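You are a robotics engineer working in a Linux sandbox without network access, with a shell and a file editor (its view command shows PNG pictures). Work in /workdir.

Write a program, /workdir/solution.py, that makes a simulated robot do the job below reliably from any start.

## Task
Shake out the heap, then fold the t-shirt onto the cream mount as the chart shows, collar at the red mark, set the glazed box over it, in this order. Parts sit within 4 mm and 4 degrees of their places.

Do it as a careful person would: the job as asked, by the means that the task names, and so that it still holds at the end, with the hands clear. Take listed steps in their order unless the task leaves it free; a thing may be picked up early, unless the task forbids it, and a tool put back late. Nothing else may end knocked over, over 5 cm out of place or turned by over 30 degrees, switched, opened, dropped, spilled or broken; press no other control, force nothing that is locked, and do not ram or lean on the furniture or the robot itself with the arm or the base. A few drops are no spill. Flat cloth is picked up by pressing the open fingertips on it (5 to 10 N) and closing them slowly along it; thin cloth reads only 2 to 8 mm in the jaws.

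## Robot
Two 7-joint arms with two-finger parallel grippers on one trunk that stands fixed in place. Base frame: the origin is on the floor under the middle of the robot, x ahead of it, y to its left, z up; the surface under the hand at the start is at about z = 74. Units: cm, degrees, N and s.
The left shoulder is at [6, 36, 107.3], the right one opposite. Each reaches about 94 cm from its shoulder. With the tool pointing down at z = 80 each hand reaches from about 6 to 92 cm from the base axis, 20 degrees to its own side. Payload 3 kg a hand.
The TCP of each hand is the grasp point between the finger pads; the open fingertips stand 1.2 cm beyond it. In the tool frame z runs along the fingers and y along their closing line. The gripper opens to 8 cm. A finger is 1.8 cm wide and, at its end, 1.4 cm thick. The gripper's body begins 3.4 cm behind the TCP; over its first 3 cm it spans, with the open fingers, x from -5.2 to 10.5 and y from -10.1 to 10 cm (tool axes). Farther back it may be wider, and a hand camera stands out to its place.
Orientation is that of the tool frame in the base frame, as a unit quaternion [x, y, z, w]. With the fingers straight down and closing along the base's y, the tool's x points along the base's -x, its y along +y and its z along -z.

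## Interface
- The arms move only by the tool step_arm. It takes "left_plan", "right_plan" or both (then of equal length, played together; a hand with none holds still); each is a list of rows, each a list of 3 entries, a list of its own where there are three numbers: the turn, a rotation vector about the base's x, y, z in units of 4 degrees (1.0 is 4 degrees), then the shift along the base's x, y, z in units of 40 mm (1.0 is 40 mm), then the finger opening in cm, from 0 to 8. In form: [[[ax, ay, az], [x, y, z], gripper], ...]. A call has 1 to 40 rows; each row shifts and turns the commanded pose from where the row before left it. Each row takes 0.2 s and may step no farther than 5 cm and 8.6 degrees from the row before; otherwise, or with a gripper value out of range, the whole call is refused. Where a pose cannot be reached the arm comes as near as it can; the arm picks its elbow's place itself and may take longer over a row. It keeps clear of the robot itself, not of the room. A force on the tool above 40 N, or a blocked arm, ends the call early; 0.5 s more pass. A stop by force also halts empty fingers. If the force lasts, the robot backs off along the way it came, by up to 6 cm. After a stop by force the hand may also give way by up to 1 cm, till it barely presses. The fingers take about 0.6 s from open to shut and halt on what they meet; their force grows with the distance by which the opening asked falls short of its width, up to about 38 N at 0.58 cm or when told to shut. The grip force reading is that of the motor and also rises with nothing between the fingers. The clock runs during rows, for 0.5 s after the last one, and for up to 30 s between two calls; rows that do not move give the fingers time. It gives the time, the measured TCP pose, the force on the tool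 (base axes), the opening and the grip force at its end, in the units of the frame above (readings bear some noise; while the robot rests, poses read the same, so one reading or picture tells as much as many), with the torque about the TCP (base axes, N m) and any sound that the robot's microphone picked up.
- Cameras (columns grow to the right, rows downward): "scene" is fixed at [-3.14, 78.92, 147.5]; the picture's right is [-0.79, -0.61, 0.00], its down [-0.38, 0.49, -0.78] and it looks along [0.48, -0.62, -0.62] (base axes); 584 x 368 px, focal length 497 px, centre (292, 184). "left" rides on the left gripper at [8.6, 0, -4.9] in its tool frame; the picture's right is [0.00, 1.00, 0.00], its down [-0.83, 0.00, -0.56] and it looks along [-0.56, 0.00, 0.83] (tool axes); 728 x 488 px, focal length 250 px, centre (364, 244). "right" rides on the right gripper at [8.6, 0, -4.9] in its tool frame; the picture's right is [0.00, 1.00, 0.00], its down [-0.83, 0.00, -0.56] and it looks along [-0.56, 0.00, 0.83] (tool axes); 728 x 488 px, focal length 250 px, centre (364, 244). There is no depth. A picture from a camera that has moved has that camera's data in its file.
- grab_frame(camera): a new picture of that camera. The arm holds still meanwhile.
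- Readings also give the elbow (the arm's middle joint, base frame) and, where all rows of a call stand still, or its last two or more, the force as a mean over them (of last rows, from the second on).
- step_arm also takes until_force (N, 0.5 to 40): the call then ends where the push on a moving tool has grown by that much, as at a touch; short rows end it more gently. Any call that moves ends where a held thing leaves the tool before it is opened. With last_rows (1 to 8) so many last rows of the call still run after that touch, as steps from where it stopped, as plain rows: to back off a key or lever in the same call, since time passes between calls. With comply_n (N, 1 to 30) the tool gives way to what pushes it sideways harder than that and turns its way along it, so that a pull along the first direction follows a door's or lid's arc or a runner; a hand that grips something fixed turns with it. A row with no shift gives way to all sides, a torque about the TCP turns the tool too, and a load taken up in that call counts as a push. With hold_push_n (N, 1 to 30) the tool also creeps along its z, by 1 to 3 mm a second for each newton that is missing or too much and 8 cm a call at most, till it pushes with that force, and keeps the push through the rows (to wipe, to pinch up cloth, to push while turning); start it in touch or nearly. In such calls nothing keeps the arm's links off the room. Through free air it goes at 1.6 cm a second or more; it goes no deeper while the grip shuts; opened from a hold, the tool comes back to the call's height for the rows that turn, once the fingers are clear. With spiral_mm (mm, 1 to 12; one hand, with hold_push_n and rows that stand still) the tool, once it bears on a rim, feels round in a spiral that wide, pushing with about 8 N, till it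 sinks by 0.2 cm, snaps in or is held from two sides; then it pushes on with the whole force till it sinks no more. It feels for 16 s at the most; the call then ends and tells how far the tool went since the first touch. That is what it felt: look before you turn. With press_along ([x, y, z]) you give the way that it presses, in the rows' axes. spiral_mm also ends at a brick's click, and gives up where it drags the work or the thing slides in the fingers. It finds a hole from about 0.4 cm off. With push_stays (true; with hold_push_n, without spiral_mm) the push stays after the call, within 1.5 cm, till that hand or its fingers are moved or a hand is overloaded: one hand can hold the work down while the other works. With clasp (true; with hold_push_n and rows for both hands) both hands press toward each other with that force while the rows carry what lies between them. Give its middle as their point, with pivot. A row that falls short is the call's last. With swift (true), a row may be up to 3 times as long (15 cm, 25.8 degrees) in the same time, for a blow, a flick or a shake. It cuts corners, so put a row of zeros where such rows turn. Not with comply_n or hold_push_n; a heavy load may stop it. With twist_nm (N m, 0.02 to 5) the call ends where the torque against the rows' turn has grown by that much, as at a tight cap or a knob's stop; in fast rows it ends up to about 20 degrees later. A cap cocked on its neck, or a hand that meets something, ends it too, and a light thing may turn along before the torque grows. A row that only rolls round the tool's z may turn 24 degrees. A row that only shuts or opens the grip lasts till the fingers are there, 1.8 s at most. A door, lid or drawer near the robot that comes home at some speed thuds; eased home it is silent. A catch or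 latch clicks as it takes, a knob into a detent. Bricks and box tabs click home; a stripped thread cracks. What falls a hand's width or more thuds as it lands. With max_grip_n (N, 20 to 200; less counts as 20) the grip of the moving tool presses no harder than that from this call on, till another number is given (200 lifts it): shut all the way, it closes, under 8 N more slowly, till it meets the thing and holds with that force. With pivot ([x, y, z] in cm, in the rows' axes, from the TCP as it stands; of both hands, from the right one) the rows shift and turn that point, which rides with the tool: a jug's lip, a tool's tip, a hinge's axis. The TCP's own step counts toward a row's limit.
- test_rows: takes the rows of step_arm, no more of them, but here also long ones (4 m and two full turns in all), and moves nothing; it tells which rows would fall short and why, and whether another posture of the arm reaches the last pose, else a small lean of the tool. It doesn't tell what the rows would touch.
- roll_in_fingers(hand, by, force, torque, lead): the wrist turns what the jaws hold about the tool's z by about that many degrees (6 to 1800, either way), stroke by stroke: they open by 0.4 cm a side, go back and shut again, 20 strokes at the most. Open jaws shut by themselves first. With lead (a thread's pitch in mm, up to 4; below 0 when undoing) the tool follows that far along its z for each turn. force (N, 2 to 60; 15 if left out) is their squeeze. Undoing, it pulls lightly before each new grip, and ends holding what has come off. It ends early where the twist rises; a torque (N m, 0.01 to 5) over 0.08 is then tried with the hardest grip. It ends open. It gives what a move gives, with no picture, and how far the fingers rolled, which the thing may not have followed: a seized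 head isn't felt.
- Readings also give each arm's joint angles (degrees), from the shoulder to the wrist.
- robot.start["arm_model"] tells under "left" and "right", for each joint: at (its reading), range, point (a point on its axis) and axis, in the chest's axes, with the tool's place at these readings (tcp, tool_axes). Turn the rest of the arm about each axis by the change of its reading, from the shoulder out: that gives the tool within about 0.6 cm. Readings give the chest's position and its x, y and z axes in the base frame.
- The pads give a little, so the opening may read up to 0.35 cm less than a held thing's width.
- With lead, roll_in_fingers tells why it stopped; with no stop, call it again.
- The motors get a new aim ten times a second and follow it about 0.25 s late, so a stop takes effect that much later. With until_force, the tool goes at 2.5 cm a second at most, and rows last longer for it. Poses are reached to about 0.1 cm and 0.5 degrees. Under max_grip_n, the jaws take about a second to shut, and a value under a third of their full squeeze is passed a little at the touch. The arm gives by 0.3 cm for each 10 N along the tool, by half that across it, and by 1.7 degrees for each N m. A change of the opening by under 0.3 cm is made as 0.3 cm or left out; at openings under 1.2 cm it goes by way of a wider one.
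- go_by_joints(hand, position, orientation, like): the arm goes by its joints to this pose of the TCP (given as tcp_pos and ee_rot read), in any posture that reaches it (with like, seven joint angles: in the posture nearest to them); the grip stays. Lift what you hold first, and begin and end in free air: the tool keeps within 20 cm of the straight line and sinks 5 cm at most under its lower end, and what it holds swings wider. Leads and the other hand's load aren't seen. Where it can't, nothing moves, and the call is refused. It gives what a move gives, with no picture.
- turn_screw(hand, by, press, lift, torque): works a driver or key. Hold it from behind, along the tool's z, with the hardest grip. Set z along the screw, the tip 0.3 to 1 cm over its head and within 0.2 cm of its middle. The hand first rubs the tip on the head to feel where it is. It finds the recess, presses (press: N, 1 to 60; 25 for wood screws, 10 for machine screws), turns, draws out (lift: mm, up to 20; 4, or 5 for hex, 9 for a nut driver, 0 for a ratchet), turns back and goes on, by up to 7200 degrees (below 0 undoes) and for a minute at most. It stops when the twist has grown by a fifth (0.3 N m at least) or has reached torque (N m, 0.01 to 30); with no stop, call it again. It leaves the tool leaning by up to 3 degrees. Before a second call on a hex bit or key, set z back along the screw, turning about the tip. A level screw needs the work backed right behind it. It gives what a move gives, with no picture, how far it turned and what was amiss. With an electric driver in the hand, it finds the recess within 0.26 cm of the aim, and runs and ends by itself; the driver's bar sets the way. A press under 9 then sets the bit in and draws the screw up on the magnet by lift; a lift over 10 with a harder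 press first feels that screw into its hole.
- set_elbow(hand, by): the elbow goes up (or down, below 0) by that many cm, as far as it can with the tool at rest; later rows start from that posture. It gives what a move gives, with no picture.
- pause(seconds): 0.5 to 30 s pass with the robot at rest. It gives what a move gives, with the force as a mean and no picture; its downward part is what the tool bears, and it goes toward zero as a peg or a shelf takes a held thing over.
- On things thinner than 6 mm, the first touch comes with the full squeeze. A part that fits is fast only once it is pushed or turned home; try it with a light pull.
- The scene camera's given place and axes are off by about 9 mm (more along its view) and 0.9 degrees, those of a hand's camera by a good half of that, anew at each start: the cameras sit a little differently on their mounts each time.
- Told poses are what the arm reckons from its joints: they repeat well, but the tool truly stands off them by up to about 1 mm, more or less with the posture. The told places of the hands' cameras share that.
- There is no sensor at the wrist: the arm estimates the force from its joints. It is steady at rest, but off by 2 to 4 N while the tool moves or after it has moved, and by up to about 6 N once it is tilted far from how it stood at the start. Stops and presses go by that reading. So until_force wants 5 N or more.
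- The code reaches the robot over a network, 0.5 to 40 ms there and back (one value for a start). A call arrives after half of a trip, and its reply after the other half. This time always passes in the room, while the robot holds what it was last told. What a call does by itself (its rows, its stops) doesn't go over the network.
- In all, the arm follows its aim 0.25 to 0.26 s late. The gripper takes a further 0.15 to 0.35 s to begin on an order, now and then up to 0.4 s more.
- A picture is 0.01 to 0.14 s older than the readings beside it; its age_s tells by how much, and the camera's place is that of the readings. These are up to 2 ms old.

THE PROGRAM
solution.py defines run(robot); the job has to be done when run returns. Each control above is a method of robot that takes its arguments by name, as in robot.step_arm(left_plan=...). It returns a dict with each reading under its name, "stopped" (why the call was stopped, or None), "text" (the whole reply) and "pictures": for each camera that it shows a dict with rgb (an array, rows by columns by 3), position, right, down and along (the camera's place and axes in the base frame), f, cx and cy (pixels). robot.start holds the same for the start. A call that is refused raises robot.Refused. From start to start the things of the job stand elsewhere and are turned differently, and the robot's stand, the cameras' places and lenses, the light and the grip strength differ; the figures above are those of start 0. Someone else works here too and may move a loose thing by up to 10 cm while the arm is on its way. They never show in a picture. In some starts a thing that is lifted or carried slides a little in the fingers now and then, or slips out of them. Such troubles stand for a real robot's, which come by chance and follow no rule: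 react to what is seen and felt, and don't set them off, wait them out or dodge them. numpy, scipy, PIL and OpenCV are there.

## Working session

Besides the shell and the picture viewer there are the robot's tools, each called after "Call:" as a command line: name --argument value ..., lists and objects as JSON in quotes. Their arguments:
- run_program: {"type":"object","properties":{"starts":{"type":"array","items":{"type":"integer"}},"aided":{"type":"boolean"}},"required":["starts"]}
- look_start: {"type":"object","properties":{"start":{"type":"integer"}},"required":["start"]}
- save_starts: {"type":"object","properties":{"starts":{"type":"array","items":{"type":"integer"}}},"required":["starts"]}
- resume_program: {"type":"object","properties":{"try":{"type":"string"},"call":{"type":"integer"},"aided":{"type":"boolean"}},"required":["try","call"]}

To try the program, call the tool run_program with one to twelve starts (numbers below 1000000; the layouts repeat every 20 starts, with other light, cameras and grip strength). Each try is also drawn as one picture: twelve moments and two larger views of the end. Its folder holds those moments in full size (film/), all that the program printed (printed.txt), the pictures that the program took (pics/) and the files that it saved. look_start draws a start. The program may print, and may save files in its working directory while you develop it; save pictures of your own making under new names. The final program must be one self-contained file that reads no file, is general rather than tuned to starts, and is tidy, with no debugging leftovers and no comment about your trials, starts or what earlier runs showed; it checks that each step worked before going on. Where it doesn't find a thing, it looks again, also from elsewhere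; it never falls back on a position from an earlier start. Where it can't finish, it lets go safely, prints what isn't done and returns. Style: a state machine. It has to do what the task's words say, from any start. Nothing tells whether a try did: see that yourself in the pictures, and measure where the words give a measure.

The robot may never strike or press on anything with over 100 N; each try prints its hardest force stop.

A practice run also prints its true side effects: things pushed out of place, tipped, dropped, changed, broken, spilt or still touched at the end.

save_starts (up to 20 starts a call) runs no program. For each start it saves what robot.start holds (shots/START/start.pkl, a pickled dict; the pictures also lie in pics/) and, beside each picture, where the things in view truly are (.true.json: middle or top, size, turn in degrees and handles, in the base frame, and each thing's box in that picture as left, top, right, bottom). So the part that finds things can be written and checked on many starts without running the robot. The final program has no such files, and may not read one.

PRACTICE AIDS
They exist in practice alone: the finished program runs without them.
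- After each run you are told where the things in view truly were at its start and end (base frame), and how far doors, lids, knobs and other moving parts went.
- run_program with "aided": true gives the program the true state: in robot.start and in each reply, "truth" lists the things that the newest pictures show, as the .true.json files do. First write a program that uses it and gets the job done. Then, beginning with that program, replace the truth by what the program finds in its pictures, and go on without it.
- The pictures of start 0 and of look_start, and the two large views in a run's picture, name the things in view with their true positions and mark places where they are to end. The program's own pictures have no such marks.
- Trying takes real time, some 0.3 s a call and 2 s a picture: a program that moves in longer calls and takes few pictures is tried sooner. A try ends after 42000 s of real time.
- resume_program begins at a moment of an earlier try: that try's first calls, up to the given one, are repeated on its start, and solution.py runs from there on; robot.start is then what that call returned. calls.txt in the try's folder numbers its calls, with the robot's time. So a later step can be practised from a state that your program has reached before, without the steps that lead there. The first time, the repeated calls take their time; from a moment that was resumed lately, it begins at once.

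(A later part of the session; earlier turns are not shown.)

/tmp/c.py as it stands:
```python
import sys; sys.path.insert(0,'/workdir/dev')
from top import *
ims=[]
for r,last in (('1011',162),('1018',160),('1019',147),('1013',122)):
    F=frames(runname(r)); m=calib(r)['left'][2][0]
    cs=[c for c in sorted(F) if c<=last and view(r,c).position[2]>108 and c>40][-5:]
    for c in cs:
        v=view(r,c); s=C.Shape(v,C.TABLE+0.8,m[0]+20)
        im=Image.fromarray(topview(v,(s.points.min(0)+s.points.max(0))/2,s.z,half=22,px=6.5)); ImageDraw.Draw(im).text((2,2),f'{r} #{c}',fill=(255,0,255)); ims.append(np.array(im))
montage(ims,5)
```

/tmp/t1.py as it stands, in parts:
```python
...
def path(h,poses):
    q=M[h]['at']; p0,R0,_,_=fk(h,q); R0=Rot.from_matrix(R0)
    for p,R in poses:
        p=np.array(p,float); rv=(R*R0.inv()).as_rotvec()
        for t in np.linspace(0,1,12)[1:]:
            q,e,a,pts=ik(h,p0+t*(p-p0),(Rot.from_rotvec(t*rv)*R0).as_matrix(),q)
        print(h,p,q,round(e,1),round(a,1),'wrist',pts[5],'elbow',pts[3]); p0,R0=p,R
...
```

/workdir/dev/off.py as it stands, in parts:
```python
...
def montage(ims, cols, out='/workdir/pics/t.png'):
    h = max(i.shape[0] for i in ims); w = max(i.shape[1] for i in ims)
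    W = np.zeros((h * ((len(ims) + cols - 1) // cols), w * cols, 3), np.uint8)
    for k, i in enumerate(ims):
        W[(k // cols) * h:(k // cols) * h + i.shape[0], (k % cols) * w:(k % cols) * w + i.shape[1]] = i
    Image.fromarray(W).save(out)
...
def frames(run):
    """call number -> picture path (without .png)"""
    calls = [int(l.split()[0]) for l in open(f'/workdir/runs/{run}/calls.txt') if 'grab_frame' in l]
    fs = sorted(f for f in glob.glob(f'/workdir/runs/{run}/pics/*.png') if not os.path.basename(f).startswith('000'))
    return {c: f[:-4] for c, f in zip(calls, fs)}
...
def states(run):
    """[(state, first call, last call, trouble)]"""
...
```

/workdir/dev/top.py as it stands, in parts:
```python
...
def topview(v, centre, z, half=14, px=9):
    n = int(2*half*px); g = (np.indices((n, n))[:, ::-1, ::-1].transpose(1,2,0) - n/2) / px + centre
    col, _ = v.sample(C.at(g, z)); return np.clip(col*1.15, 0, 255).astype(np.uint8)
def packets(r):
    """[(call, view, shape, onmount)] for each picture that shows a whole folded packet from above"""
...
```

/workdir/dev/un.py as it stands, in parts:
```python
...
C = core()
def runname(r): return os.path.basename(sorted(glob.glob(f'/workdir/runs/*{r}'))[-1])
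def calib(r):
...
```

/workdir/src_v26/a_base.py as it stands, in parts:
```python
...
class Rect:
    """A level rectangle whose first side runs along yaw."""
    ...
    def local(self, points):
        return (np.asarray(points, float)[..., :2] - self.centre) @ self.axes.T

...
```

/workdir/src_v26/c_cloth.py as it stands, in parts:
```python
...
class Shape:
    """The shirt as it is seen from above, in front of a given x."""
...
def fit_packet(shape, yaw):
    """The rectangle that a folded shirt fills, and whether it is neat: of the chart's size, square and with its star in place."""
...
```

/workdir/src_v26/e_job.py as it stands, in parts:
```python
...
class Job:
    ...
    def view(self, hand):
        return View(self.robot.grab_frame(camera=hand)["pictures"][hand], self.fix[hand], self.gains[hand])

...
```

```bash
cd /workdir; cat src/c_cloth.py src/e_job.py; cat dev/un.py dev/top.py dev/c.py
```

```text
# ---------------------------------------------------------------- the shirt in pictures

SHIRT_HALF_WIDTH = 12.3
SLEEVE_REACH = 20.3
SHIRT_LENGTH = 34.1
SHIRT_TOP = ((0, 33.1), (4.2, SHIRT_LENGTH), (SHIRT_HALF_WIDTH, 30.1))  # neck, collar and shoulder: across from the middle, up from the hem
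FOLDED_SIZE = (18.0, 15.0)
STAR_PLACE = (-2.2, 0.0)  # from the middle of the folded shirt, toward the collar and across


def cloth_masks(view, z):
    """The shirt, the star on its front and the bare wood, on the fine grid, and the cells that the picture covers."""
    colours, inside = view.sample(at(FINE.points, z))
    red, green, blue = np.moveaxis(np.log(colours), -1, 0)
    yellow = 2 * green - red - blue
    wood = inside & (red - blue > 0.3) & (yellow < 0.33)
    cloth = inside & (yellow > np.median(yellow[wood]) + 0.22) & (red - blue > 0.7)
    cloth = cv2.morphologyEx(cloth.astype(np.uint8), cv2.MORPH_OPEN, np.ones((3, 3), np.uint8))
    beside = cv2.morphologyEx(cloth, cv2.MORPH_CLOSE, np.ones((31, 31), np.uint8)) > 0
    star = inside & beside & (blue - red > 0.28) & (colours[..., BLUE] > 45)
    return cv2.morphologyEx(cloth | star, cv2.MORPH_CLOSE, np.ones((3, 3), np.uint8)) > 0, star, wood, inside


class Shape:
    """The shirt as it is seen from above, in front of a given x."""

    def __init__(self, view, z, far):
        cloth, star, _, inside = cloth_masks(view, z)
        self.z, self.mask = z, binary_fill_holes(largest(cloth & (FINE.points[..., 0] < far)))
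        self.area, self.star = (self.mask.sum() * FINE.cell ** 2, (star & self.mask).sum() * FINE.cell ** 2)
        self.whole = self.area > 60 and inside[binary_dilation(self.mask, iterations=3)].all()
        if self.area > 0:
            self.points, self.outline = FINE.points[self.mask], FINE.outline(self.mask)
            self.centre = self.points.mean(axis=0)
            self.star_centre = FINE.points[largest(star & self.mask)].mean(axis=0) if self.star else self.centre

    def corner(self, direction, near=None, radius=4.0):
        """The outline's farthest point in a direction, and the way in which the cloth points there."""
        points = self.outline if near is None else self.outline[norm(self.outline - near) < radius]
        if not len(points):
            raise Trouble("a corner of the shirt is not where it was laid")
        reach = points @ heading(direction)
        tip = points[reach.argmax()]
        tip = points[(reach > reach.max() - 0.25) & (norm(points - tip) < 2)].mean(axis=0)
        return tip, angle_of(tip - self.points[norm(self.points - tip) < 5].mean(axis=0))

    def matches(self, view, point):
        """Whether a close view shows the cloth round a point as this shape has it."""
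        cloth, _, wood, _ = cloth_masks(view, self.z)
        near = (cloth | wood) & (norm(FINE.points - point) < 5)
        return (cloth != self.mask)[near].sum() <= 0.2 * near.sum()

    def hem(self):
        """The corners and the outward direction of a near edge that is straight, as long as the hem and has square sides."""
        ring = self.outline
        bends = cv2.approxPolyDP(ring.astype(np.float32), 0.45, True)[:, 0]
        bends = [int(norm(ring - bend).argmin()) for bend in bends]
        best_error, best = 1.0, None
        for first, last in permutations(bends, 2):
            a, b = ring[first], ring[last]
            width = norm(b - a)
            if abs(width - 2 * SHIRT_HALF_WIDTH) > 3.2:
                continue
            frame = Rect((a + b) / 2, angle_of(b - a), (width, 0), TABLE)
            local = frame.local(np.roll(ring, -first, axis=0))
            inward = np.sign(frame.local(self.centre)[1])
            if abs(wrap(frame.yaw + 90 * inward)) > 50:
                continue
            edge, rest = np.split(local * [1, inward], [(last - first) % len(ring)])
            sides = [part[:np.argmax(norm(part - part[0]) > 5.5) + 1] for part in (rest, rest[::-1])]
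            slants = [angle_of((side[-1] - side[len(side) // 4]) * [sign, 1]) - 90 for side, sign in zip(sides, (1, -1))]
            error = max(np.abs(edge[:, 1]).max() / 1.6, np.abs(slants).max() / 30, abs(sum(slants)) / 42)
            error += abs(width - 2 * SHIRT_HALF_WIDTH) / 12
            if error < best_error:
                best_error, best = error, (a, b, frame.yaw - 90 * inward)
        if not best:
            return None
        a, b, outward = best
        diagonals = [outward + wrap(angle_of(p - q) - outward) / 2 for p, q in ((a, b), (b, a))]
        return [self.corner(d, p)[0] for p, d in zip((a, b), diagonals)], outward

    def distance(self, points):
        """How far points lie outside the outline; below zero inside."""
        if not hasattr(self, "field"):
            self.field = FINE.cell * (distance_transform_edt(~self.mask) - distance_transform_edt(self.mask))
        return map_coordinates(self.field, ((points - FINE.origin) / FINE.cell).T, order=1, mode="nearest")

    def extent(self, frame, axis, low, high):
        """The least and the greatest place of the cloth along one of the frame's axes, within a band of the other."""
        local = frame.local(self.points)
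        band = local[(local[:, 1 - axis] >= low) & (local[:, 1 - axis] <= high), axis]
        return (band.min(), band.max()) if len(band) else (np.nan, np.nan)


def fit_shirt(shape, folds, front):
    """Fits the outline of a shirt whose collar is toward the robot, without its sleeves; folds are side: distance.

    Returns its frame (origin at the middle of the hem, first axis toward the collar), by how much
    it falls short in length, and the misfit of the top, of the sides and of the hem.
    """
    halves = {side: folds.get(side, SHIRT_HALF_WIDTH) for side in (1, -1)}
    across = np.arange(1.0 - min(halves[-1], 11), min(halves[1], 11) - 0.9, 0.5)
    top = np.column_stack([np.interp(np.abs(across), *zip(*SHIRT_TOP)), across])
    hem = np.column_stack([np.zeros_like(across), across])
    sides = np.array([(v, side * half) for side, half in halves.items() for v in np.arange(4, 28 if side in folds else 15, 0.5)])
    weights = np.where(np.abs(sides[:, 1]) < SHIRT_HALF_WIDTH, 0.4, 1.0)

    def parts(p):
        frame = Rect(p[:2], p[2], (0, 0), TABLE)
        points = frame.world(top - [p[3], 0])
        points[:, 0] = np.maximum(points[:, 0], front - 1)  # what hangs over the table's edge looks shorter
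        on_top = shape.distance(points)
        on_top = np.where(points[:, 0] > front - 1, on_top, np.maximum(on_top, 0))
        return on_top, shape.distance(frame.world(sides)), shape.distance(frame.world(hem))

    def errors(p):
        on_top, on_sides, on_hem = parts(p)
        return np.concatenate([0.6 * on_top, weights * on_sides, 0.6 * on_hem, [0.1 * p[3]]])

    p = [*(shape.centre + [17, (halves[1] - halves[-1]) * 0.65]), 180.0, 0.0]
    for scale in (2.0, 0.5):
        p = least_squares(errors, p, loss="soft_l1", f_scale=scale, x_scale=[1, 1, 4, 1]).x
    return Rect(p[:2], p[2], (0, 0), TABLE), p[3], [np.percentile(np.abs(part), 85) for part in parts(p)]


def fit_packet(shape, yaw):
    """The rectangle that a folded shirt fills, and whether it is neat: of the chart's size, square and with its star in place."""
    rect = Rect(shape.centre, yaw, (0, 0), shape.z)
    for _ in range(3):
        half = np.ptp(rect.local(shape.points), axis=0) / 2
        along, across = np.linspace(-0.7, 0.6, 14) * half[0], np.linspace(-0.7, 0.7, 14) * half[1]
        sides = np.array([shape.extent(rect, 1, v - 0.3, v + 0.3) for v in along])
        ends = np.array([shape.extent(rect, 0, u - 0.3, u + 0.3) for u in across])
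        low = np.array([np.nanmedian(ends[:, 0]), np.nanmedian(sides[:, 0])])
        high = np.array([np.nanpercentile(ends[:, 1], 75), np.nanmedian(sides[:, 1])])
        slope = theilslopes(np.nan_to_num(sides.mean(axis=1)), along)[0]
        rect = Rect(rect.world((low + high) / 2), rect.yaw + math.degrees(slope), tuple(high - low), shape.z)
    outline = rect.local(shape.outline)
    sized = np.abs(np.subtract([rect.size, np.ptp(outline, axis=0)], FOLDED_SIZE)).max() < 2.3
    square = (np.abs(outline) - np.array(rect.size) / 2).max() < 1.3 and shape.area > 0.9 * np.prod(rect.size)
    return rect, sized and square and shape.star > 5 and norm(rect.local(shape.star_centre) - STAR_PLACE) < 2


def collar_heights(views, packet):
    """The heights over the table round the collar of a folded shirt: those at which the grain of two views matches best."""
    along, across = np.mgrid[-6.5:0:0.12, -6:6:0.12]
    points = packet.world(np.dstack([along + packet.size[0] / 2, across]))
    heights, scores = np.arange(0, 6, 0.2), []
    for height in heights:
        a, b = (np.log(view.sample(at(points, TABLE + height))[0][..., :2].sum(axis=-1)) for view in views)
        a, b = a - gaussian_filter(a, 3), b - gaussian_filter(b, 3)
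        scores.append(gaussian_filter(a * b, 5) / np.sqrt(gaussian_filter(a * a, 5) * gaussian_filter(b * b, 5) + 1e-12))
    return heights[np.argmax(scores, axis=0)][(along > -5) & (along < -1.5) & (np.abs(across) < 5.5)]


# ---------------------------------------------------------------- the job

ELBOW_UP = [-7, -12, 0, 125, 0, 67, -7]  # joint angles, alike for both arms
ELBOW_OUT = [-50, 35, 72, 136, -50, 44, 59]
CARRY_PITCH = 10.0  # leaning the hand keeps the elbow from folding to its limit
GRIPPER_BODY = [(x, y, -3.4) for x, half in ((-5.2, 10), (3.5, 10), (10.5, 5)) for y in np.linspace(-half, half, 21)]
SHUT_DRAG = 1.65  # shutting fingers draw the whole shirt along by this much
CARRY_SHEAR = 1.3  # drawing the folded shirt to the mount turns its upper half to the left by this angle
NEAREST_X = 21.5  # two hands side by side, with their cameras outward, stay clear of the trunk up to here
LENGTHWISE = 0  # the shirt was laid by its hem, with its collar toward the robot
CROSSWISE = 180  # it was laid by two tips, with its lowest corner toward the robot
MOST_PINCHES = 45
MOST_FAILURES = 10  # of one state in a row
MOST_VISITS = {"park_box": 12, "set_box": 5, "reset_box": 3}


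def grip_height(pitch):
    """How far above the rim the TCP stays, so that the inner finger clears the glass."""
    return 0.15 + 0.8 * math.sin(math.radians(pitch))


class Job:
    """Each state is a method that does one step, checks it and returns the next state."""

    def __init__(self, robot):
        self.robot, self.arms = robot, Arms(robot)
        self.fix, self.gains = {hand: np.zeros(6) for hand in HANDS}, {hand: 1.0 for hand in HANDS}
        self.tail = None  # the direction in which the shirt's lowest corner came to lie
        self.middle = 0.0  # the y of the work place
        self.pinches = self.spreads = self.hem_tries = self.nudges = self.strokes = 0
        self.failed = Counter()  # by state, since it last worked

    # ---- looking

    def view(self, hand):
        return View(self.robot.grab_frame(camera=hand)["pictures"][hand], self.fix[hand], self.gains[hand])

    def travel(self, poses, gap=None):
        """Queues a way to these poses that stays above what stands on the table."""
        arms, safe = self.arms, TABLE + 13
        low = [hand for hand in poses if arms.pose[hand][2] < safe - 1]
        if low:
            arms.line({hand: within_reach(hand, moved(arms.pose[hand], z=safe - arms.pose[hand][2])) for hand in low}, step=4.5)
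        arms.line({hand: within_reach(hand, moved(p, z=max(0.0, safe - p[2]))) for hand, p in poses.items()}, gap)
        if any(p[2] < safe for p in poses.values()):
            arms.line(poses, step=4.5)
        return arms

    def untwist(self):
        """Takes an arm that has wound itself up back to its plain posture, high above the table."""
        arms, high = self.arms, {hand: pose((54, 42 * side), TABLE + 37, 0) for hand, side in SIDE.items()}

        def wound():
            return [hand for hand in HANDS if np.abs(arms.read(hand, "joint angles")[2:5:2]).max() > 45 or arms.elbow_out(hand) < -4]

        if wound():
            self.travel(high).send()
        for hand in wound():
            arms.take_posture(hand, ELBOW_UP)

    def spread_elbows(self):
        """Brings both hands over the work place with the elbows swung outward, so that they can work close together."""
        self.travel(self.pair_at(self.front + 27, TABLE + 14, 32)).play()
        for hand in HANDS:
            if abs(self.arms.elbow_out(hand) - 17) > 3:
                self.arms.take_posture(hand, ELBOW_OUT)

    def look(self, hand, where, gap=8, **others):
        self.travel({hand: within_reach(hand, where), **others}, gap).still([hand]).send()
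        return self.view(hand)

    def look_at(self, hand, xy, height, **others):
        """A picture from above a place; one that is far off is seen aslant."""
        ahead = max(0.0, xy[0] - 56)
        return self.look(hand, camera_over((xy[0] - ahead, xy[1]), TABLE + height, pitch=22 - ahead / 2), **others)

    def find(self, hand, finder, near, height, name, **others):
        """Looks for a rectangle from above a place, then from round about it; returns it and the view."""
        for offset in ((0, 0), (4, 12), (4, -12), (-8, 0)):
            view = self.look_at(hand, np.add(near, offset), height, **others)
            rect = finder(view)
            if rect:
                return rect, view
        raise Trouble(f"the {name} is not to be seen")

    def calibrate(self, hand, finder, near, name):
        """Learns how the hand's camera sits from four views of a rectangle; returns that and the views."""
        rect, first = self.find(hand, finder, near, 44, name)
        aside = 2.0 * (self.failed["survey"] % 4)
        views = [first] + [self.look(hand, camera_over(rect.centre + offset - aside, rect.z + height + aside, -SIDE[hand] * yaw))
                           for yaw, height, offset in ((170, 31, (2, -6)), (85, 25, (5, 0)), (0, 31, (-3, 7)))]
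        found = next(filter(None, (fit_camera(views, rect, finder, along) for along in (0, 1.3, -1.3))), None)
        if not found:
            raise Trouble(f"the {hand} camera's views do not agree")
        self.fix[hand], rect = found
        self.gains[hand] = self.gains[hand] * colour_gains(views, rect)
        return rect, [View(view.picture, self.fix[hand], self.gains[hand]) for view in views]

    def survey(self):
        starts = {"left": (45, 55), "right": (45, -8)}
        self.travel({hand: camera_over(xy, TABLE + 44) for hand, xy in starts.items()}, gap=8).play()
        self.mount, _ = self.calibrate("left", find_mount, starts["left"], "mount")
        self.box, views = self.calibrate("right", find_box, starts["right"], "box")
        self.front, self.right, self.back = table_edges(views)
        if not (self.front < self.mount.centre[0] - 8 and self.back > self.front + 55 and self.right < self.box.centre[1] - 6):
            raise Trouble("the table's edges are not to be seen")
        self.middle = max(self.right + 22.5, 0.0)
        self.bay = np.array([self.front + 30, self.right + 12])
        self.shirt_y = self.mount.centre[1] - 33
        return self.park_box
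"""offline: calibrations of an unaided run"""
import sys; sys.path.insert(0,'/workdir/dev')
from off import *
import pickle
C = core()
def runname(r): return os.path.basename(sorted(glob.glob(f'/workdir/runs/*{r}'))[-1])
def calib(r):
    r = runname(r); cache = f'/workdir/runs/{r}/cal.pkl'
    if os.path.exists(cache): return pickle.load(open(cache, 'rb'))
    F = frames(r); out = {}
    for hand, finder in (('left', C.find_mount), ('right', C.find_box)):
        fs = [F[c] for c in sorted(F) if F[c].endswith(hand)]
        k = next(i for i, f in enumerate(fs) if finder(C.View(pic(f), np.zeros(6))))
        views = [C.View(pic(f), np.zeros(6)) for f in fs[k:k + 4]]
        rect = finder(views[0])
        found = next(filter(None, (C.fit_camera(views, rect, finder, a) for a in (0, 1.3, -1.3))), None)
        fix, rect = found
        out[hand] = (fix, C.colour_gains(views, rect), (rect.centre, rect.yaw))
    pickle.dump(out, open(cache, 'wb')); return out
def view(r, call):
    cal, F = calib(r), frames(runname(r)); hand = F[call].split('_')[-1]
    return C.View(pic(F[call]), *cal[hand][:2])
fmt = lambda v: v and "(%.2f %.2f y%.1f s%.1fx%.1f)" % (*v.centre, v.yaw, *v.size)
"""top views of packets: top.py run start ..."""
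import sys; sys.path.insert(0,'/workdir/dev')
from un import *
from PIL import ImageDraw
def topview(v, centre, z, half=14, px=9):
    n = int(2*half*px); g = (np.indices((n, n))[:, ::-1, ::-1].transpose(1,2,0) - n/2) / px + centre
    col, _ = v.sample(C.at(g, z)); return np.clip(col*1.15, 0, 255).astype(np.uint8)
def packets(r):
    """[(call, view, shape, onmount)] for each picture that shows a whole folded packet from above"""
    F = frames(runname(r)); m = calib(r)['left'][2][0]; out = []
    for c in sorted(F):
        if c < 40: continue
        v = view(r, c)
        if v.axes[2, 2] > -0.9 or v.position[2] < 103: continue
        on = F[c].endswith('left') and np.linalg.norm(v.position[:2] - m) < 3
        s = C.Shape(v, C.MOUNT_TOP + 1.5 if on else C.TABLE + 1.5, m[0] + (15 if on else 20))
        if s.whole and 180 < s.area < 340 and s.star > 3 and np.ptp(s.points, axis=0).max() < 28 and (not on or s.centre[1] > m[1] - 8): out.append((c, v, s, on))
    return out
if __name__ == '__main__':
    ims = []
    for r in sys.argv[1:]:
        P = packets(r); m = calib(r)['left'][2][0]
        on = [p for p in P if p[3]]; before = [p for p in P if not p[3] and p[0] < on[0][0]]
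        for c, v, s, o in (before[-1], on[0], on[-1]):
            rect, neat = C.fit_packet(s, 0)
            im = Image.fromarray(topview(v, m if o else s.centre, s.z)); d = ImageDraw.Draw(im)
            d.text((2, 2), f'{r} #{c} {rect.size[0]:.1f}x{rect.size[1]:.1f} y{rect.yaw:.0f} {neat} n{len(on)}', fill=(255, 0, 255)); ims.append(np.array(im))
    montage(ims, 6)
"""c.py cols scale run:call,call ... -> pics/t.png (pictures by call number)"""
import sys; sys.path.insert(0,'/workdir/dev')
from off import *
from PIL import ImageDraw
cols, sc = int(sys.argv[1]), float(sys.argv[2]); ims=[]
for a in sys.argv[3:]:
    r, ps = a.split(':'); r=os.path.basename(sorted(glob.glob(f'/workdir/runs/*{r}'))[-1]); F=frames(r); cs=[]
    for p in ps.split(','):
        lo,_,hi=p.partition('-'); cs+=[c for c in F if int(lo)<=c<=int(hi or lo)]
    for c in cs:
        im=Image.open(F[c]+'.png').convert('RGB')
        if 'scene' not in F[c]: im=im.rotate(180)
        w,h=int(728*sc),int(488*sc); k=min(w/im.width,h/im.height); im=im.resize((int(im.width*k),int(im.height*k)),Image.LANCZOS)
        ImageDraw.Draw(im).text((3,3),f'{r[-3:]} #{c} {F[c].split("_")[-1]}',fill=(255,0,255)); ims.append(np.array(im))
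montage(ims,cols)
```

```bash
cd /workdir; ls runs | tail -30; ls runs/026_start1036 2>/dev/null || ls runs/$(ls runs | tail -1)
```

```text
026_start1033
026_start1035
026_start1036
026_start1038
026_start1039
mock_start0
mock_start1
mock_start10
mock_start100
mock_start108
mock_start11
mock_start13
mock_start2
mock_start28
mock_start3
mock_start4
mock_start46
mock_start47
mock_start48
mock_start52
mock_start53
mock_start54
mock_start55
mock_start56
mock_start57
mock_start58
mock_start59
mock_start6
mock_start7
mock_start8
cal.pkl
calls.txt
film
film.png
pics
printed.txt
solution.py
```

```bash
cd /workdir/dev; timeout 550 python3 top.py 1020 1021 1022 1023 1024 1025 1027 1033 1035 1036 1038 1039; cat off.py mk.sh exp_c.py
```

```text
"""offline helpers"""
import sys, json, glob, os, time
import numpy as np, cv2
from PIL import Image
def core():
    ns = {'__name__': 'core'}
    import types
    m = types.ModuleType('core'); sys.modules['core'] = m
    exec(compile(''.join(open(f).read() for f in sorted(glob.glob('/workdir/src/*.py'))), 'core', 'exec'), m.__dict__)
    return m
def pic(path):
    if not path.startswith('/'): path = '/workdir/runs/' + path
    d = json.load(open(path.replace('.png', '') + '.json'))
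    d = {k: np.array(v) if isinstance(v, list) else v for k, v in d.items()}
    d['rgb'] = np.array(Image.open(path.replace('.png', '') + '.png').convert('RGB'))
    return d
def truth(s):
    T = {}
    for c in ('scene', 'left', 'right'):
        for t in json.load(open(f'/workdir/shots/{s % 20}/pics/000_{c}.true.json'))['things']: T[t['name']] = t
    T.setdefault('cream mount', {'name': 'cream mount', 'centre': [round(T['baby t-shirt']['centre'][0] / 5) * 5 - 1, round(T['baby t-shirt']['centre'][1] / 5) * 5 + 33.5, 75.0], 'yaw': -90.0})
    return T
def montage(ims, cols, out='/workdir/pics/t.png'):
    h = max(i.shape[0] for i in ims); w = max(i.shape[1] for i in ims)
    W = np.zeros((h * ((len(ims) + cols - 1) // cols), w * cols, 3), np.uint8)
    for k, i in enumerate(ims):
        W[(k // cols) * h:(k // cols) * h + i.shape[0], (k % cols) * w:(k % cols) * w + i.shape[1]] = i
    Image.fromarray(W).save(out)
import re
def frames(run):
    """call number -> picture path (without .png)"""
    calls = [int(l.split()[0]) for l in open(f'/workdir/runs/{run}/calls.txt') if 'grab_frame' in l]
    fs = sorted(f for f in glob.glob(f'/workdir/runs/{run}/pics/*.png') if not os.path.basename(f).startswith('000'))
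    return {c: f[:-4] for c, f in zip(calls, fs)}
def logtruth(run, call):
    for l in open(f'/workdir/runs/{run}/log.txt'):
        if l.startswith(f'{call} frame'):
            return eval(l.split(' ', 3)[3])
def shirt(run, call):
    return next((t for t in logtruth(run, call) or [] if 'own_corners' in t), None)
def states(run):
    """[(state, first call, last call, trouble)]"""
    out, n = [], 0
    for l in open(f'/workdir/runs/{run}/log.txt'):
        m = re.match(r'(\d+) ', l)
        if m:
            n = int(m.group(1))
            if out: out[-1][2] = n
        elif l.startswith('STATE'): out.append([l.split()[1], n + 1, n, ''])
        elif l.startswith('TROUBLE'): out[-1][3] = l[8:40]
    return out
#!/bin/bash
cd /workdir; cat src/*.py dev/hooks.py dev/$1 > solution.py; python3 -m pyflakes solution.py 2>/dev/null; python3 -c "import ast;ast.parse(open('solution.py').read())"; date


import functools
JOB = [None]
fmt = lambda v: "(%.1f %.1f y%.1f s%.1fx%.1f)" % (*v.centre, v.yaw, *v.size) if isinstance(v, Rect) else str(np.round(v, 1).tolist())


class Timeout(Exception):
    pass


def logged(fn, label):
    def f(shape, *a):
        out = fn(shape, *a)
        job, t = JOB[0], truth("shirt") or {}
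        if label == "pk" and os.environ.get("NEAT"): out = replace(out[0], yaw=float(np.clip(out[0].yaw, -2, 2))), True
        if label == "rim":
            say(job, "  rim", fmt(out[0]), np.round(out[1], 2).tolist())
        elif label == "ch":
            say(job, "  ch #%d %s true top %s neck %s" % (job.robot.calls, np.percentile(out, [75, 90]).round(1), t.get("top_z"), t.get("neck", [0] * 3)[2]))
            if os.environ.get("NEAT"): out = out * 0
        elif label == "pk":
            say(job, "  pk #%d A%.0f st%.0f" % (job.robot.calls, shape.area, shape.star), fmt(out[0]), out[1], "true", np.round(np.subtract(t.get("centre", [0, 0])[:2], (truth("cream") or {}).get("centre", [0, 0])[:2]), 1).tolist(), t.get("top_z"))
        else:
            say(job, "  fit%d #%d st%.0f" % (len(a[0]), job.robot.calls, shape.star), "%.1f %.1f y%.0f" % (*out[0].centre, out[0].yaw), fmt(out[1]), fmt(out[2]), fmt(shape.extent(out[0], 1, 17, 34)))
        return out
    return f


fit_shirt, fit_packet, rim_heights = logged(fit_shirt, "fit"), logged(fit_packet, "pk"), logged(rim_heights, "rim")
collar_heights = logged(collar_heights, "ch")


class Dev(Job):
    def check_hold(self, hands):
        if self.tail == LENGTHWISE and len(self.folds) == 2:
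            for h in hands: self.view(h)
            print("g", *(self.arms.read(h, "finger_gap") for h in hands), end=" ")
        super().check_hold(hands)


def staged(name):
    plain = getattr(Job, name)

    @functools.wraps(plain)
    def state(self):
        if os.environ.get("FLAT") and name == "sort_out" and not self.pinches: self.tail, self.shirt_y, self.pinches = int(os.environ.get("TAIL", 0)), self.middle, 1
        if os.environ.get("STRIP") and name == "sort_out" and not hasattr(self, "folds"):
            self.folds = {1: 7.5, -1: 7.5}
            return self.fold_sides
        w = time.time() - T0
        if w > CAPS[0] and name in ("shake_out", "spread") or w > CAPS[1] and name in ("lay_by_hem", "turn_over") or w > CAPS[2] and name in ("fold_sides", "fold_top"):
            raise Timeout
        self.robot.log.write("STATE %s\n" % name)
        try:
            nxt = plain(self)
        except Trouble as e:
            print("t=%.0f w=%d #%d TROUBLE" % (self.arms.reading["time"], time.time() - T0, self.robot.calls), end=" ")
            self.robot.log.write("TROUBLE %s %s\n" % (e, hands_line(self.arms)))
            raise
        if name in ("shake_out", "spread"): print(name[:2], end=" ")
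        elif name in ("lay_by_hem", "turn_over", "slide_strip", "fold_top", "carry_shirt", "set_box", "reset_box"): print(name, end=" ")
        return nxt
    setattr(Dev, name, state)


CAPS = (7200, 9300, 12500)
for _n in "survey park_box sort_out shake_out spread lay_by_hem turn_over fold_sides slide_strip fold_top smooth_collar carry_shirt centre_shirt fetch_box set_box reset_box check_box".split():
    staged(_n)


def run(robot):
    job = JOB[0] = Dev(Spy(robot))
    try:
        job.work()
    except Timeout:
        say(job, "out of time")
```

View /workdir/pics/t.png

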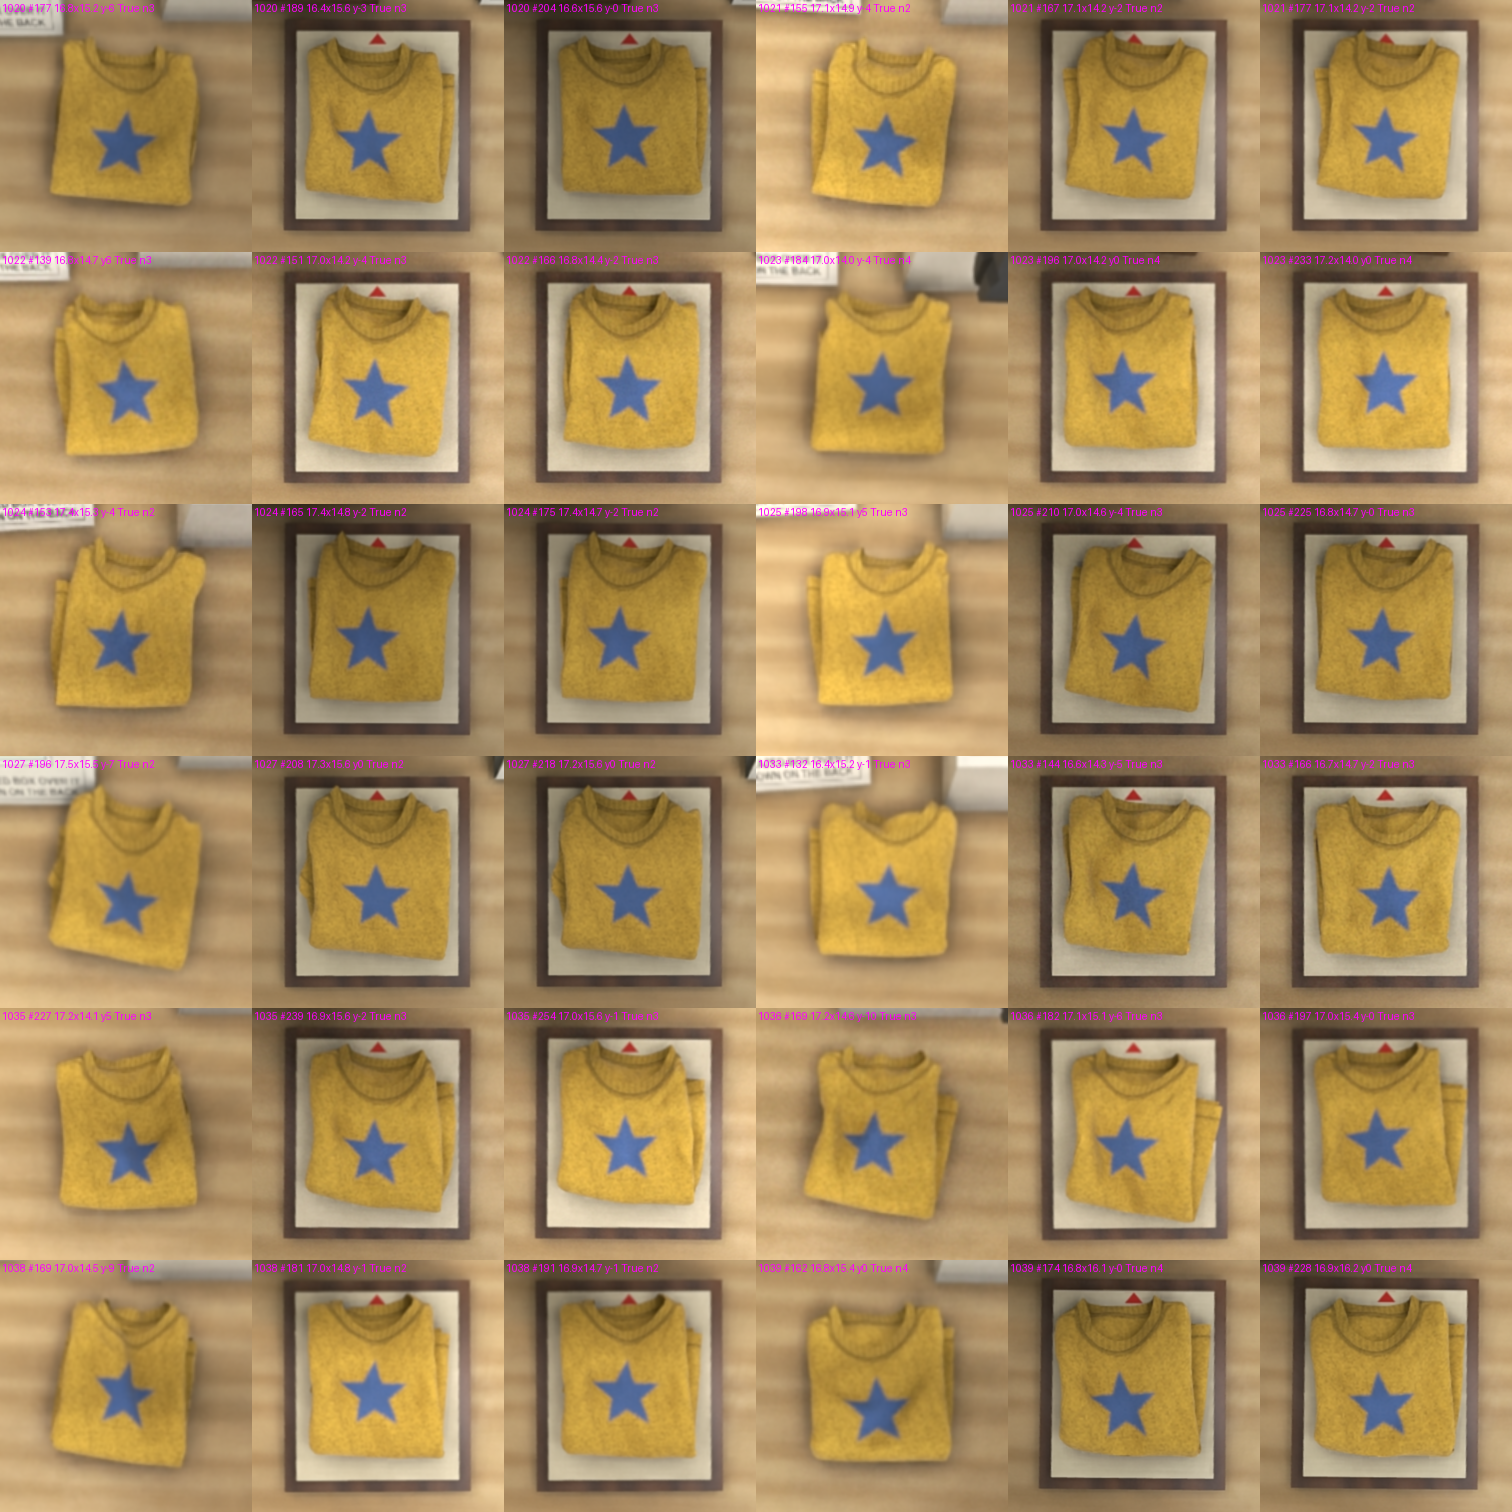

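```bash
cd /workdir; cat dev/hooks.py; cat runs/026_start1036/printed.txt; ls start0/pics; cat shots/0/pics/000_scene.true.json | head -c 2500
```

```text
# ================================================================ development hooks
import os, re, time
START = int(re.search(r"start(\d+)", os.getcwd()).group(1)) if "start" in os.getcwd() else -1
T0 = time.time()
TRUTH = {}


def truth(name):
    return next((t for n, t in TRUTH.items() if name in n), None)


def say(job, *a):
    print("t=%.1f w=%d" % (job.arms.reading["time"], time.time() - T0), *a, flush=True)


def hands_line(arms, hands=HANDS):
    return " | ".join("%s %s F%s g%.2f/%.0f" % (h[0], np.round(arms.pose[h], 1).tolist(), arms.read(h, "contact_force"), arms.read(h, "finger_gap"), arms.read(h, "finger_force")) for h in HANDS if h in hands)


def eout(r, h):
    w = np.array(r[h + "_tcp_pos"]) - Rot.from_quat(r[h + "_ee_rot"]).apply([0, 0, 20.7]) - SHOULDER[h]
    return SIDE[h] * (np.array(r[h + "_elbow"]) - SHOULDER[h])[:2] @ heading(angle_of(w) + 90)


class Spy:
    def __init__(self, robot):
        self.robot, self.start, self.Refused, self.calls = robot, robot.start, robot.Refused, 0
        self.log = open("log.txt", "w")
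        for t in robot.start.get("truth") or []:
            TRUTH[t["name"]] = t

    def __getattr__(self, name):
        def call(**kw):
            self.calls += 1
            r = getattr(self.robot, name)(**kw)
            for t in r.get("truth") or []:
                TRUTH[t["name"]] = t
            if name == "grab_frame":
                self.log.write("%d frame %s %s\n" % (self.calls, kw["camera"], [{k: v for k, v in t.items() if k in ("centre", "yaw", "tilt", "own_corners", "neck", "lies_open", "top_z", "corners")} for t in r.get("truth") or [] if "chart" not in t["name"] and "tray" not in t["name"] and "back" not in t["name"]]))
            elif name == "test_rows":
                self.log.write("%d test %s\n" % (self.calls, r["text"][:300]))
            else:
                notes = [l for l in r["text"].split("\n") if not re.match(r"(time|left_|right_|chest|left joints allow|right joints allow|head pan)", l)]
                self.log.write("%d t=%.1f w=%d n=%d %s %s %s\n" % (self.calls, r["time"], time.time() - T0, len(kw.get("left_plan") or kw.get("right_plan") or []), [k for k in kw if "plan" not in k], " | ".join("%s %s F%s M%s g%.2f/%.0f J%s E%.0f" % (h[0], r[h + "_tcp_pos"], r[h + "_contact_force"], r[h + "_moment"], r[h + "_finger_gap"], r[h + "_finger_force"], np.round(r[h + "_joint angles"]).astype(int).tolist(), eout(r, h)) for h in HANDS if h + "_plan" in kw or kw.get("hand") == h), notes or ""))
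            self.log.flush()
            return r
        return call
shake_out: the cloth is not between the fingers
carry_shirt: not all layers of the folded shirt are between the fingers
Done: the folded shirt lies on the mount, under the box.
000_left.json
000_left.png
000_right.json
000_right.png
000_scene.json
000_scene.png
{"time_s": 0.0, "things": [{"name": "baby t-shirt", "centre": [45.0, 25.0, 77.1], "corners": [[36.4, 29.4, 74.7], [37.3, 19.7, 74.2], [50.8, 18.9, 74.7], [54.3, 25.4, 76.2]], "top_z": 83.1, "own_corners": [[41.8, 22.7, 74.1], [40.0, 29.7, 74.1], [41.1, 31.1, 74.1], [51.4, 20.1, 74.1]], "lies_open": 0.21, "neck": [45.3, 29.2, 77.8], "box": [227, 221, 309, 293]}, {"name": "glazed box", "centre": [49.3, -11.6, 77.5], "size": [21.8, 24.8, 7.0], "yaw": -11.0, "tilt": 0, "foot_top_z": [74.0, 81.0], "box": [275, 116, 408, 213]}, {"name": "cream mount", "centre": [44.0, 58.5, 75.0], "size": [19.0, 22.0, 0.9], "yaw": -90.0, "tilt": 0, "foot_top_z": [74.6, 75.5], "box": [63, 309, 214, 368]}, {"name": "folding chart", "centre": [68.3, 25.2, 87.3], "size": [42.0, 19.3, 26.5], "yaw": -90.0, "tilt": 0, "foot_top_z": [74.0, 100.5], "box": [76, 101, 273, 295]}, {"name": "box frame back", "centre": [44.0, 58.5, 74.4], "size": [22.2, 25.2, 0.9], "yaw": -90.0, "tilt": 0, "foot_top_z": [74.0, 74.9], "box": [54, 301, 228, 368]}]}
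```

```bash
cd /workdir/dev; cat > glass.py <<'E'
import sys; sys.path.insert(0,'/workdir/dev')
from top import *
ims=[]
for r in sys.argv[1:]:
    F = frames(runname(r)); m = calib(r)['left'][2]; mount = C.Rect(m[0], m[1], C.MOUNT_SIZE, C.MOUNT_TOP)
    P = packets(r); on=[p for p in P if p[3]]
    last = sorted(F)[-4:]
    line = r
    for c, v, s in [(on[-1][0], on[-1][1], on[-1][2])] + [(c, view(r, c), None) for c in last]:
        s = s or C.Shape(v, C.MOUNT_TOP+1.5, m[0][0]+15)
        try:
            rect, neat = C.fit_packet(s, 0)
            out = rect.local(s.outline)[:,1] - rect.local(s.star_centre)[1]
            line += ' | %s A%.0f %.1f,%.1f y%.0f r%.1f,%.1f' % ('TF'[not neat], s.area, *mount.local(rect.centre), rect.yaw, out.min(), out.max())
        except Exception as e: line += ' | err'
        if c in last[:1]+last[2:3]: ims.append(topview(v, m[0], s.z))
    print(line, flush=True)
montage(ims, 6)
E
timeout 570 python3 glass.py 1020 1021 1022 1023 1024 1025 1027 1033 1035 1036 1038 1039
```

```text
1020 | T A254 0.8,-0.5 y-0 r-8.9,7.3 | F A1 2.5,1.4 y0 r-0.3,0.3 | F A1 -1.3,-4.9 y0 r-0.2,0.2 | F A2 2.8,2.8 y0 r-0.6,0.8 | err
1021 | T A241 0.8,-0.0 y-2 r-7.7,7.9 | F A24 -3.3,-4.9 y-28 r-2.8,3.3 | F A4 -5.3,-4.8 y0 r-2.0,1.6 | F A6 1.1,-2.7 y0 r-1.8,2.0 | F A2 -5.0,-4.7 y56 r-0.6,0.7
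1022 | T A240 0.8,-0.2 y-2 r-7.5,7.3 | F A1 2.2,2.0 y0 r-0.4,0.6 | err | err | err
1023 | T A236 0.8,0.1 y0 r-7.1,7.3 | F A1 -2.9,-5.8 y25 r-0.4,0.4 | err | err | err
1024 | T A255 1.0,-0.1 y-2 r-9.3,6.6 | F A14 -1.0,-5.7 y-11 r-1.4,2.9 | F A8 -1.2,-5.1 y69 r-1.6,1.9 | F A3 1.9,-1.1 y0 r-1.2,1.2 | err
1025 | T A245 0.9,0.1 y-0 r-7.8,7.2 | F A16 -4.0,-3.7 y21 r-2.3,2.4 | F A4 -5.0,5.0 y52 r-0.9,0.9 | F A5 1.8,2.5 y-43 r-1.2,1.4 | F A1 -5.9,-5.5 y0 r-0.5,0.5
1027 | T A263 0.9,-0.1 y0 r-7.9,8.5 | F A4 1.0,2.1 y-45 r-0.8,0.9 | F A1 -1.2,5.5 y0 r-0.2,0.2 | F A1 2.1,2.9 y0 r-0.6,0.6 | err
1033 | T A245 0.2,0.1 y-2 r-7.2,8.6 | F A1 2.8,-2.6 y0 r-0.2,0.2 | err | err | err
1035 | T A250 1.0,-0.3 y-1 r-8.6,7.5 | F A32 -2.7,-5.1 y-31 r-3.7,4.1 | F A5 -5.3,1.1 y0 r-1.7,1.3 | F A3 3.1,3.1 y0 r-1.0,0.8 | err
1036 | T A253 0.8,-0.7 y-0 r-9.7,7.1 | F A4 2.4,-1.1 y0 r-1.4,1.2 | F A1 -0.7,5.7 y0 r-0.3,0.3 | F A3 2.9,2.7 y0 r-0.8,1.0 | F A0 -0.4,-5.6 y0 r-0.2,0.2
1038 | T A246 0.8,-0.1 y-1 r-8.1,7.4 | F A11 -4.0,-4.5 y-17 r-2.6,3.2 | F A4 -5.5,4.4 y0 r-1.4,1.4 | F A5 3.0,3.1 y-8 r-1.5,1.5 | F A0 -5.3,-6.0 y0 r-0.2,0.2
1039 | T A264 0.8,-0.4 y0 r-9.0,7.8 | err | err | err | err
```

View /workdir/pics/t.png

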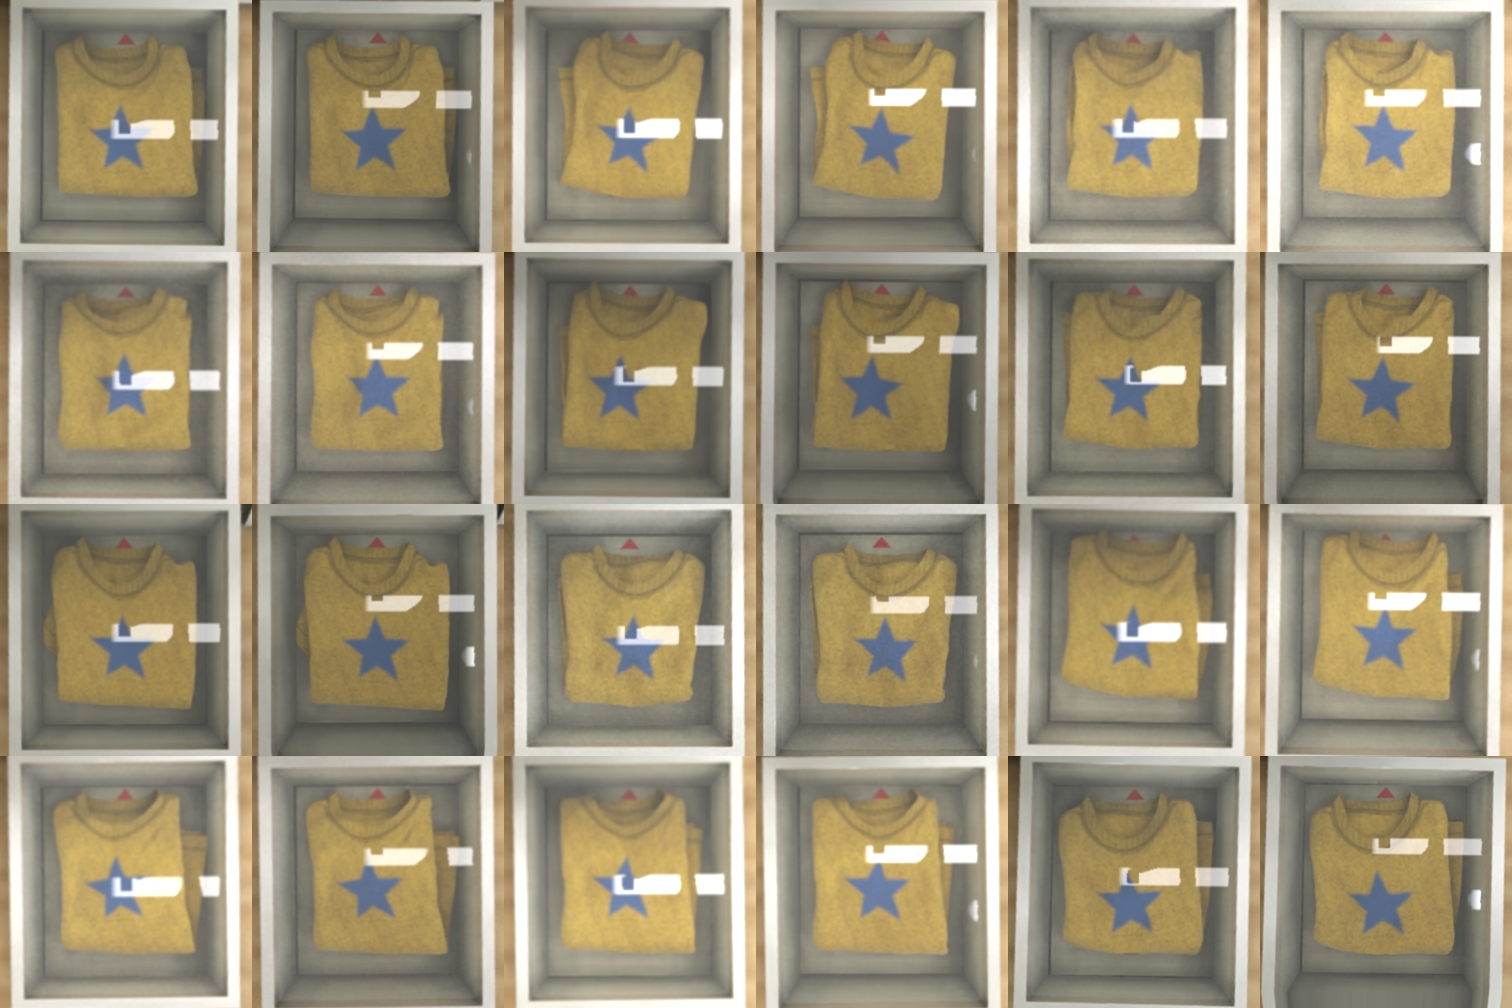

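```bash
cd /workdir/dev; ls ../runs | grep -E '^02[34]' | tr '\n' ' '; python3 - <<'E'
from off import *
for r in sorted(os.listdir('/workdir/runs')):
    if r.startswith('024'):
        try: print(r, [s[1:3] for s in states(r) if s[0]=='fold_top'])
        except Exception as e: print(r, e)
E
cat mflat.py | head -60
```

```text
023_start0 023_start2 024_start900 024_start901 024_start902 024_start903 024_start904 024_start905 024_start907 024_start915 024_start916 024_start917 024_start919 024_start927 024_start900 [[139, 153]]
024_start901 [[153, 170], [307, 321]]
024_start902 [[117, 131]]
024_start903 [[152, 169]]
024_start904 [[130, 147]]
024_start905 [[165, 180]]
024_start907 [[191, 203], [206, 218], [221, 236]]
024_start915 [[188, 203]]
024_start916 [[100, 117]]
024_start917 [[200, 214]]
024_start919 [[149, 163]]
024_start927 [[167, 183]]
"""mflat.py START ANGLE FACE : the mock from a flat shirt"""
import sys; sys.path.insert(0,'/workdir/dev')
from mock import *
import os
def flat(angle, face):
    def f(uv, m):
        if os.environ.get('STRIP'):
            u=uv[:,0]; z=74.1+0.5*(abs(u)>7.5); uv=np.c_[np.where(abs(u)>7.5,np.sign(u)*(15-abs(u)),u),uv[:,1]]
        p = np.c_[uv[:,1]-16.5, uv[:,0]*face] @ np.array([[math.cos(angle), math.sin(angle)], [-math.sin(angle), math.cos(angle)]])
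        return np.c_[p + [m[0]-3.5, m[1]-33 if os.environ['FLAT']=='1' else max(0,m[1]-65)], np.full(len(uv), 74.1)]
    return f
os.environ.setdefault('FLAT','1')
for a in sys.argv[1:]:
    s,ang,face=a.split(','); play(int(s), flat(math.radians(float(ang)), int(face)))
```

```bash
cd /workdir/dev; python3 c.py 4 0.5 024_start900:146-153 024_start902:124-131 024_start916:110-117
```

```text
Traceback (most recent call last):
  File "/workdir/dev/c.py", line 15, in <module>
    montage(ims,cols)
    ~~~~~~~^^^^^^^^^^
  File "/workdir/dev/off.py", line 24, in montage
    h = max(i.shape[0] for i in ims); w = max(i.shape[1] for i in ims)
ValueError: max() iterable argument is empty
```

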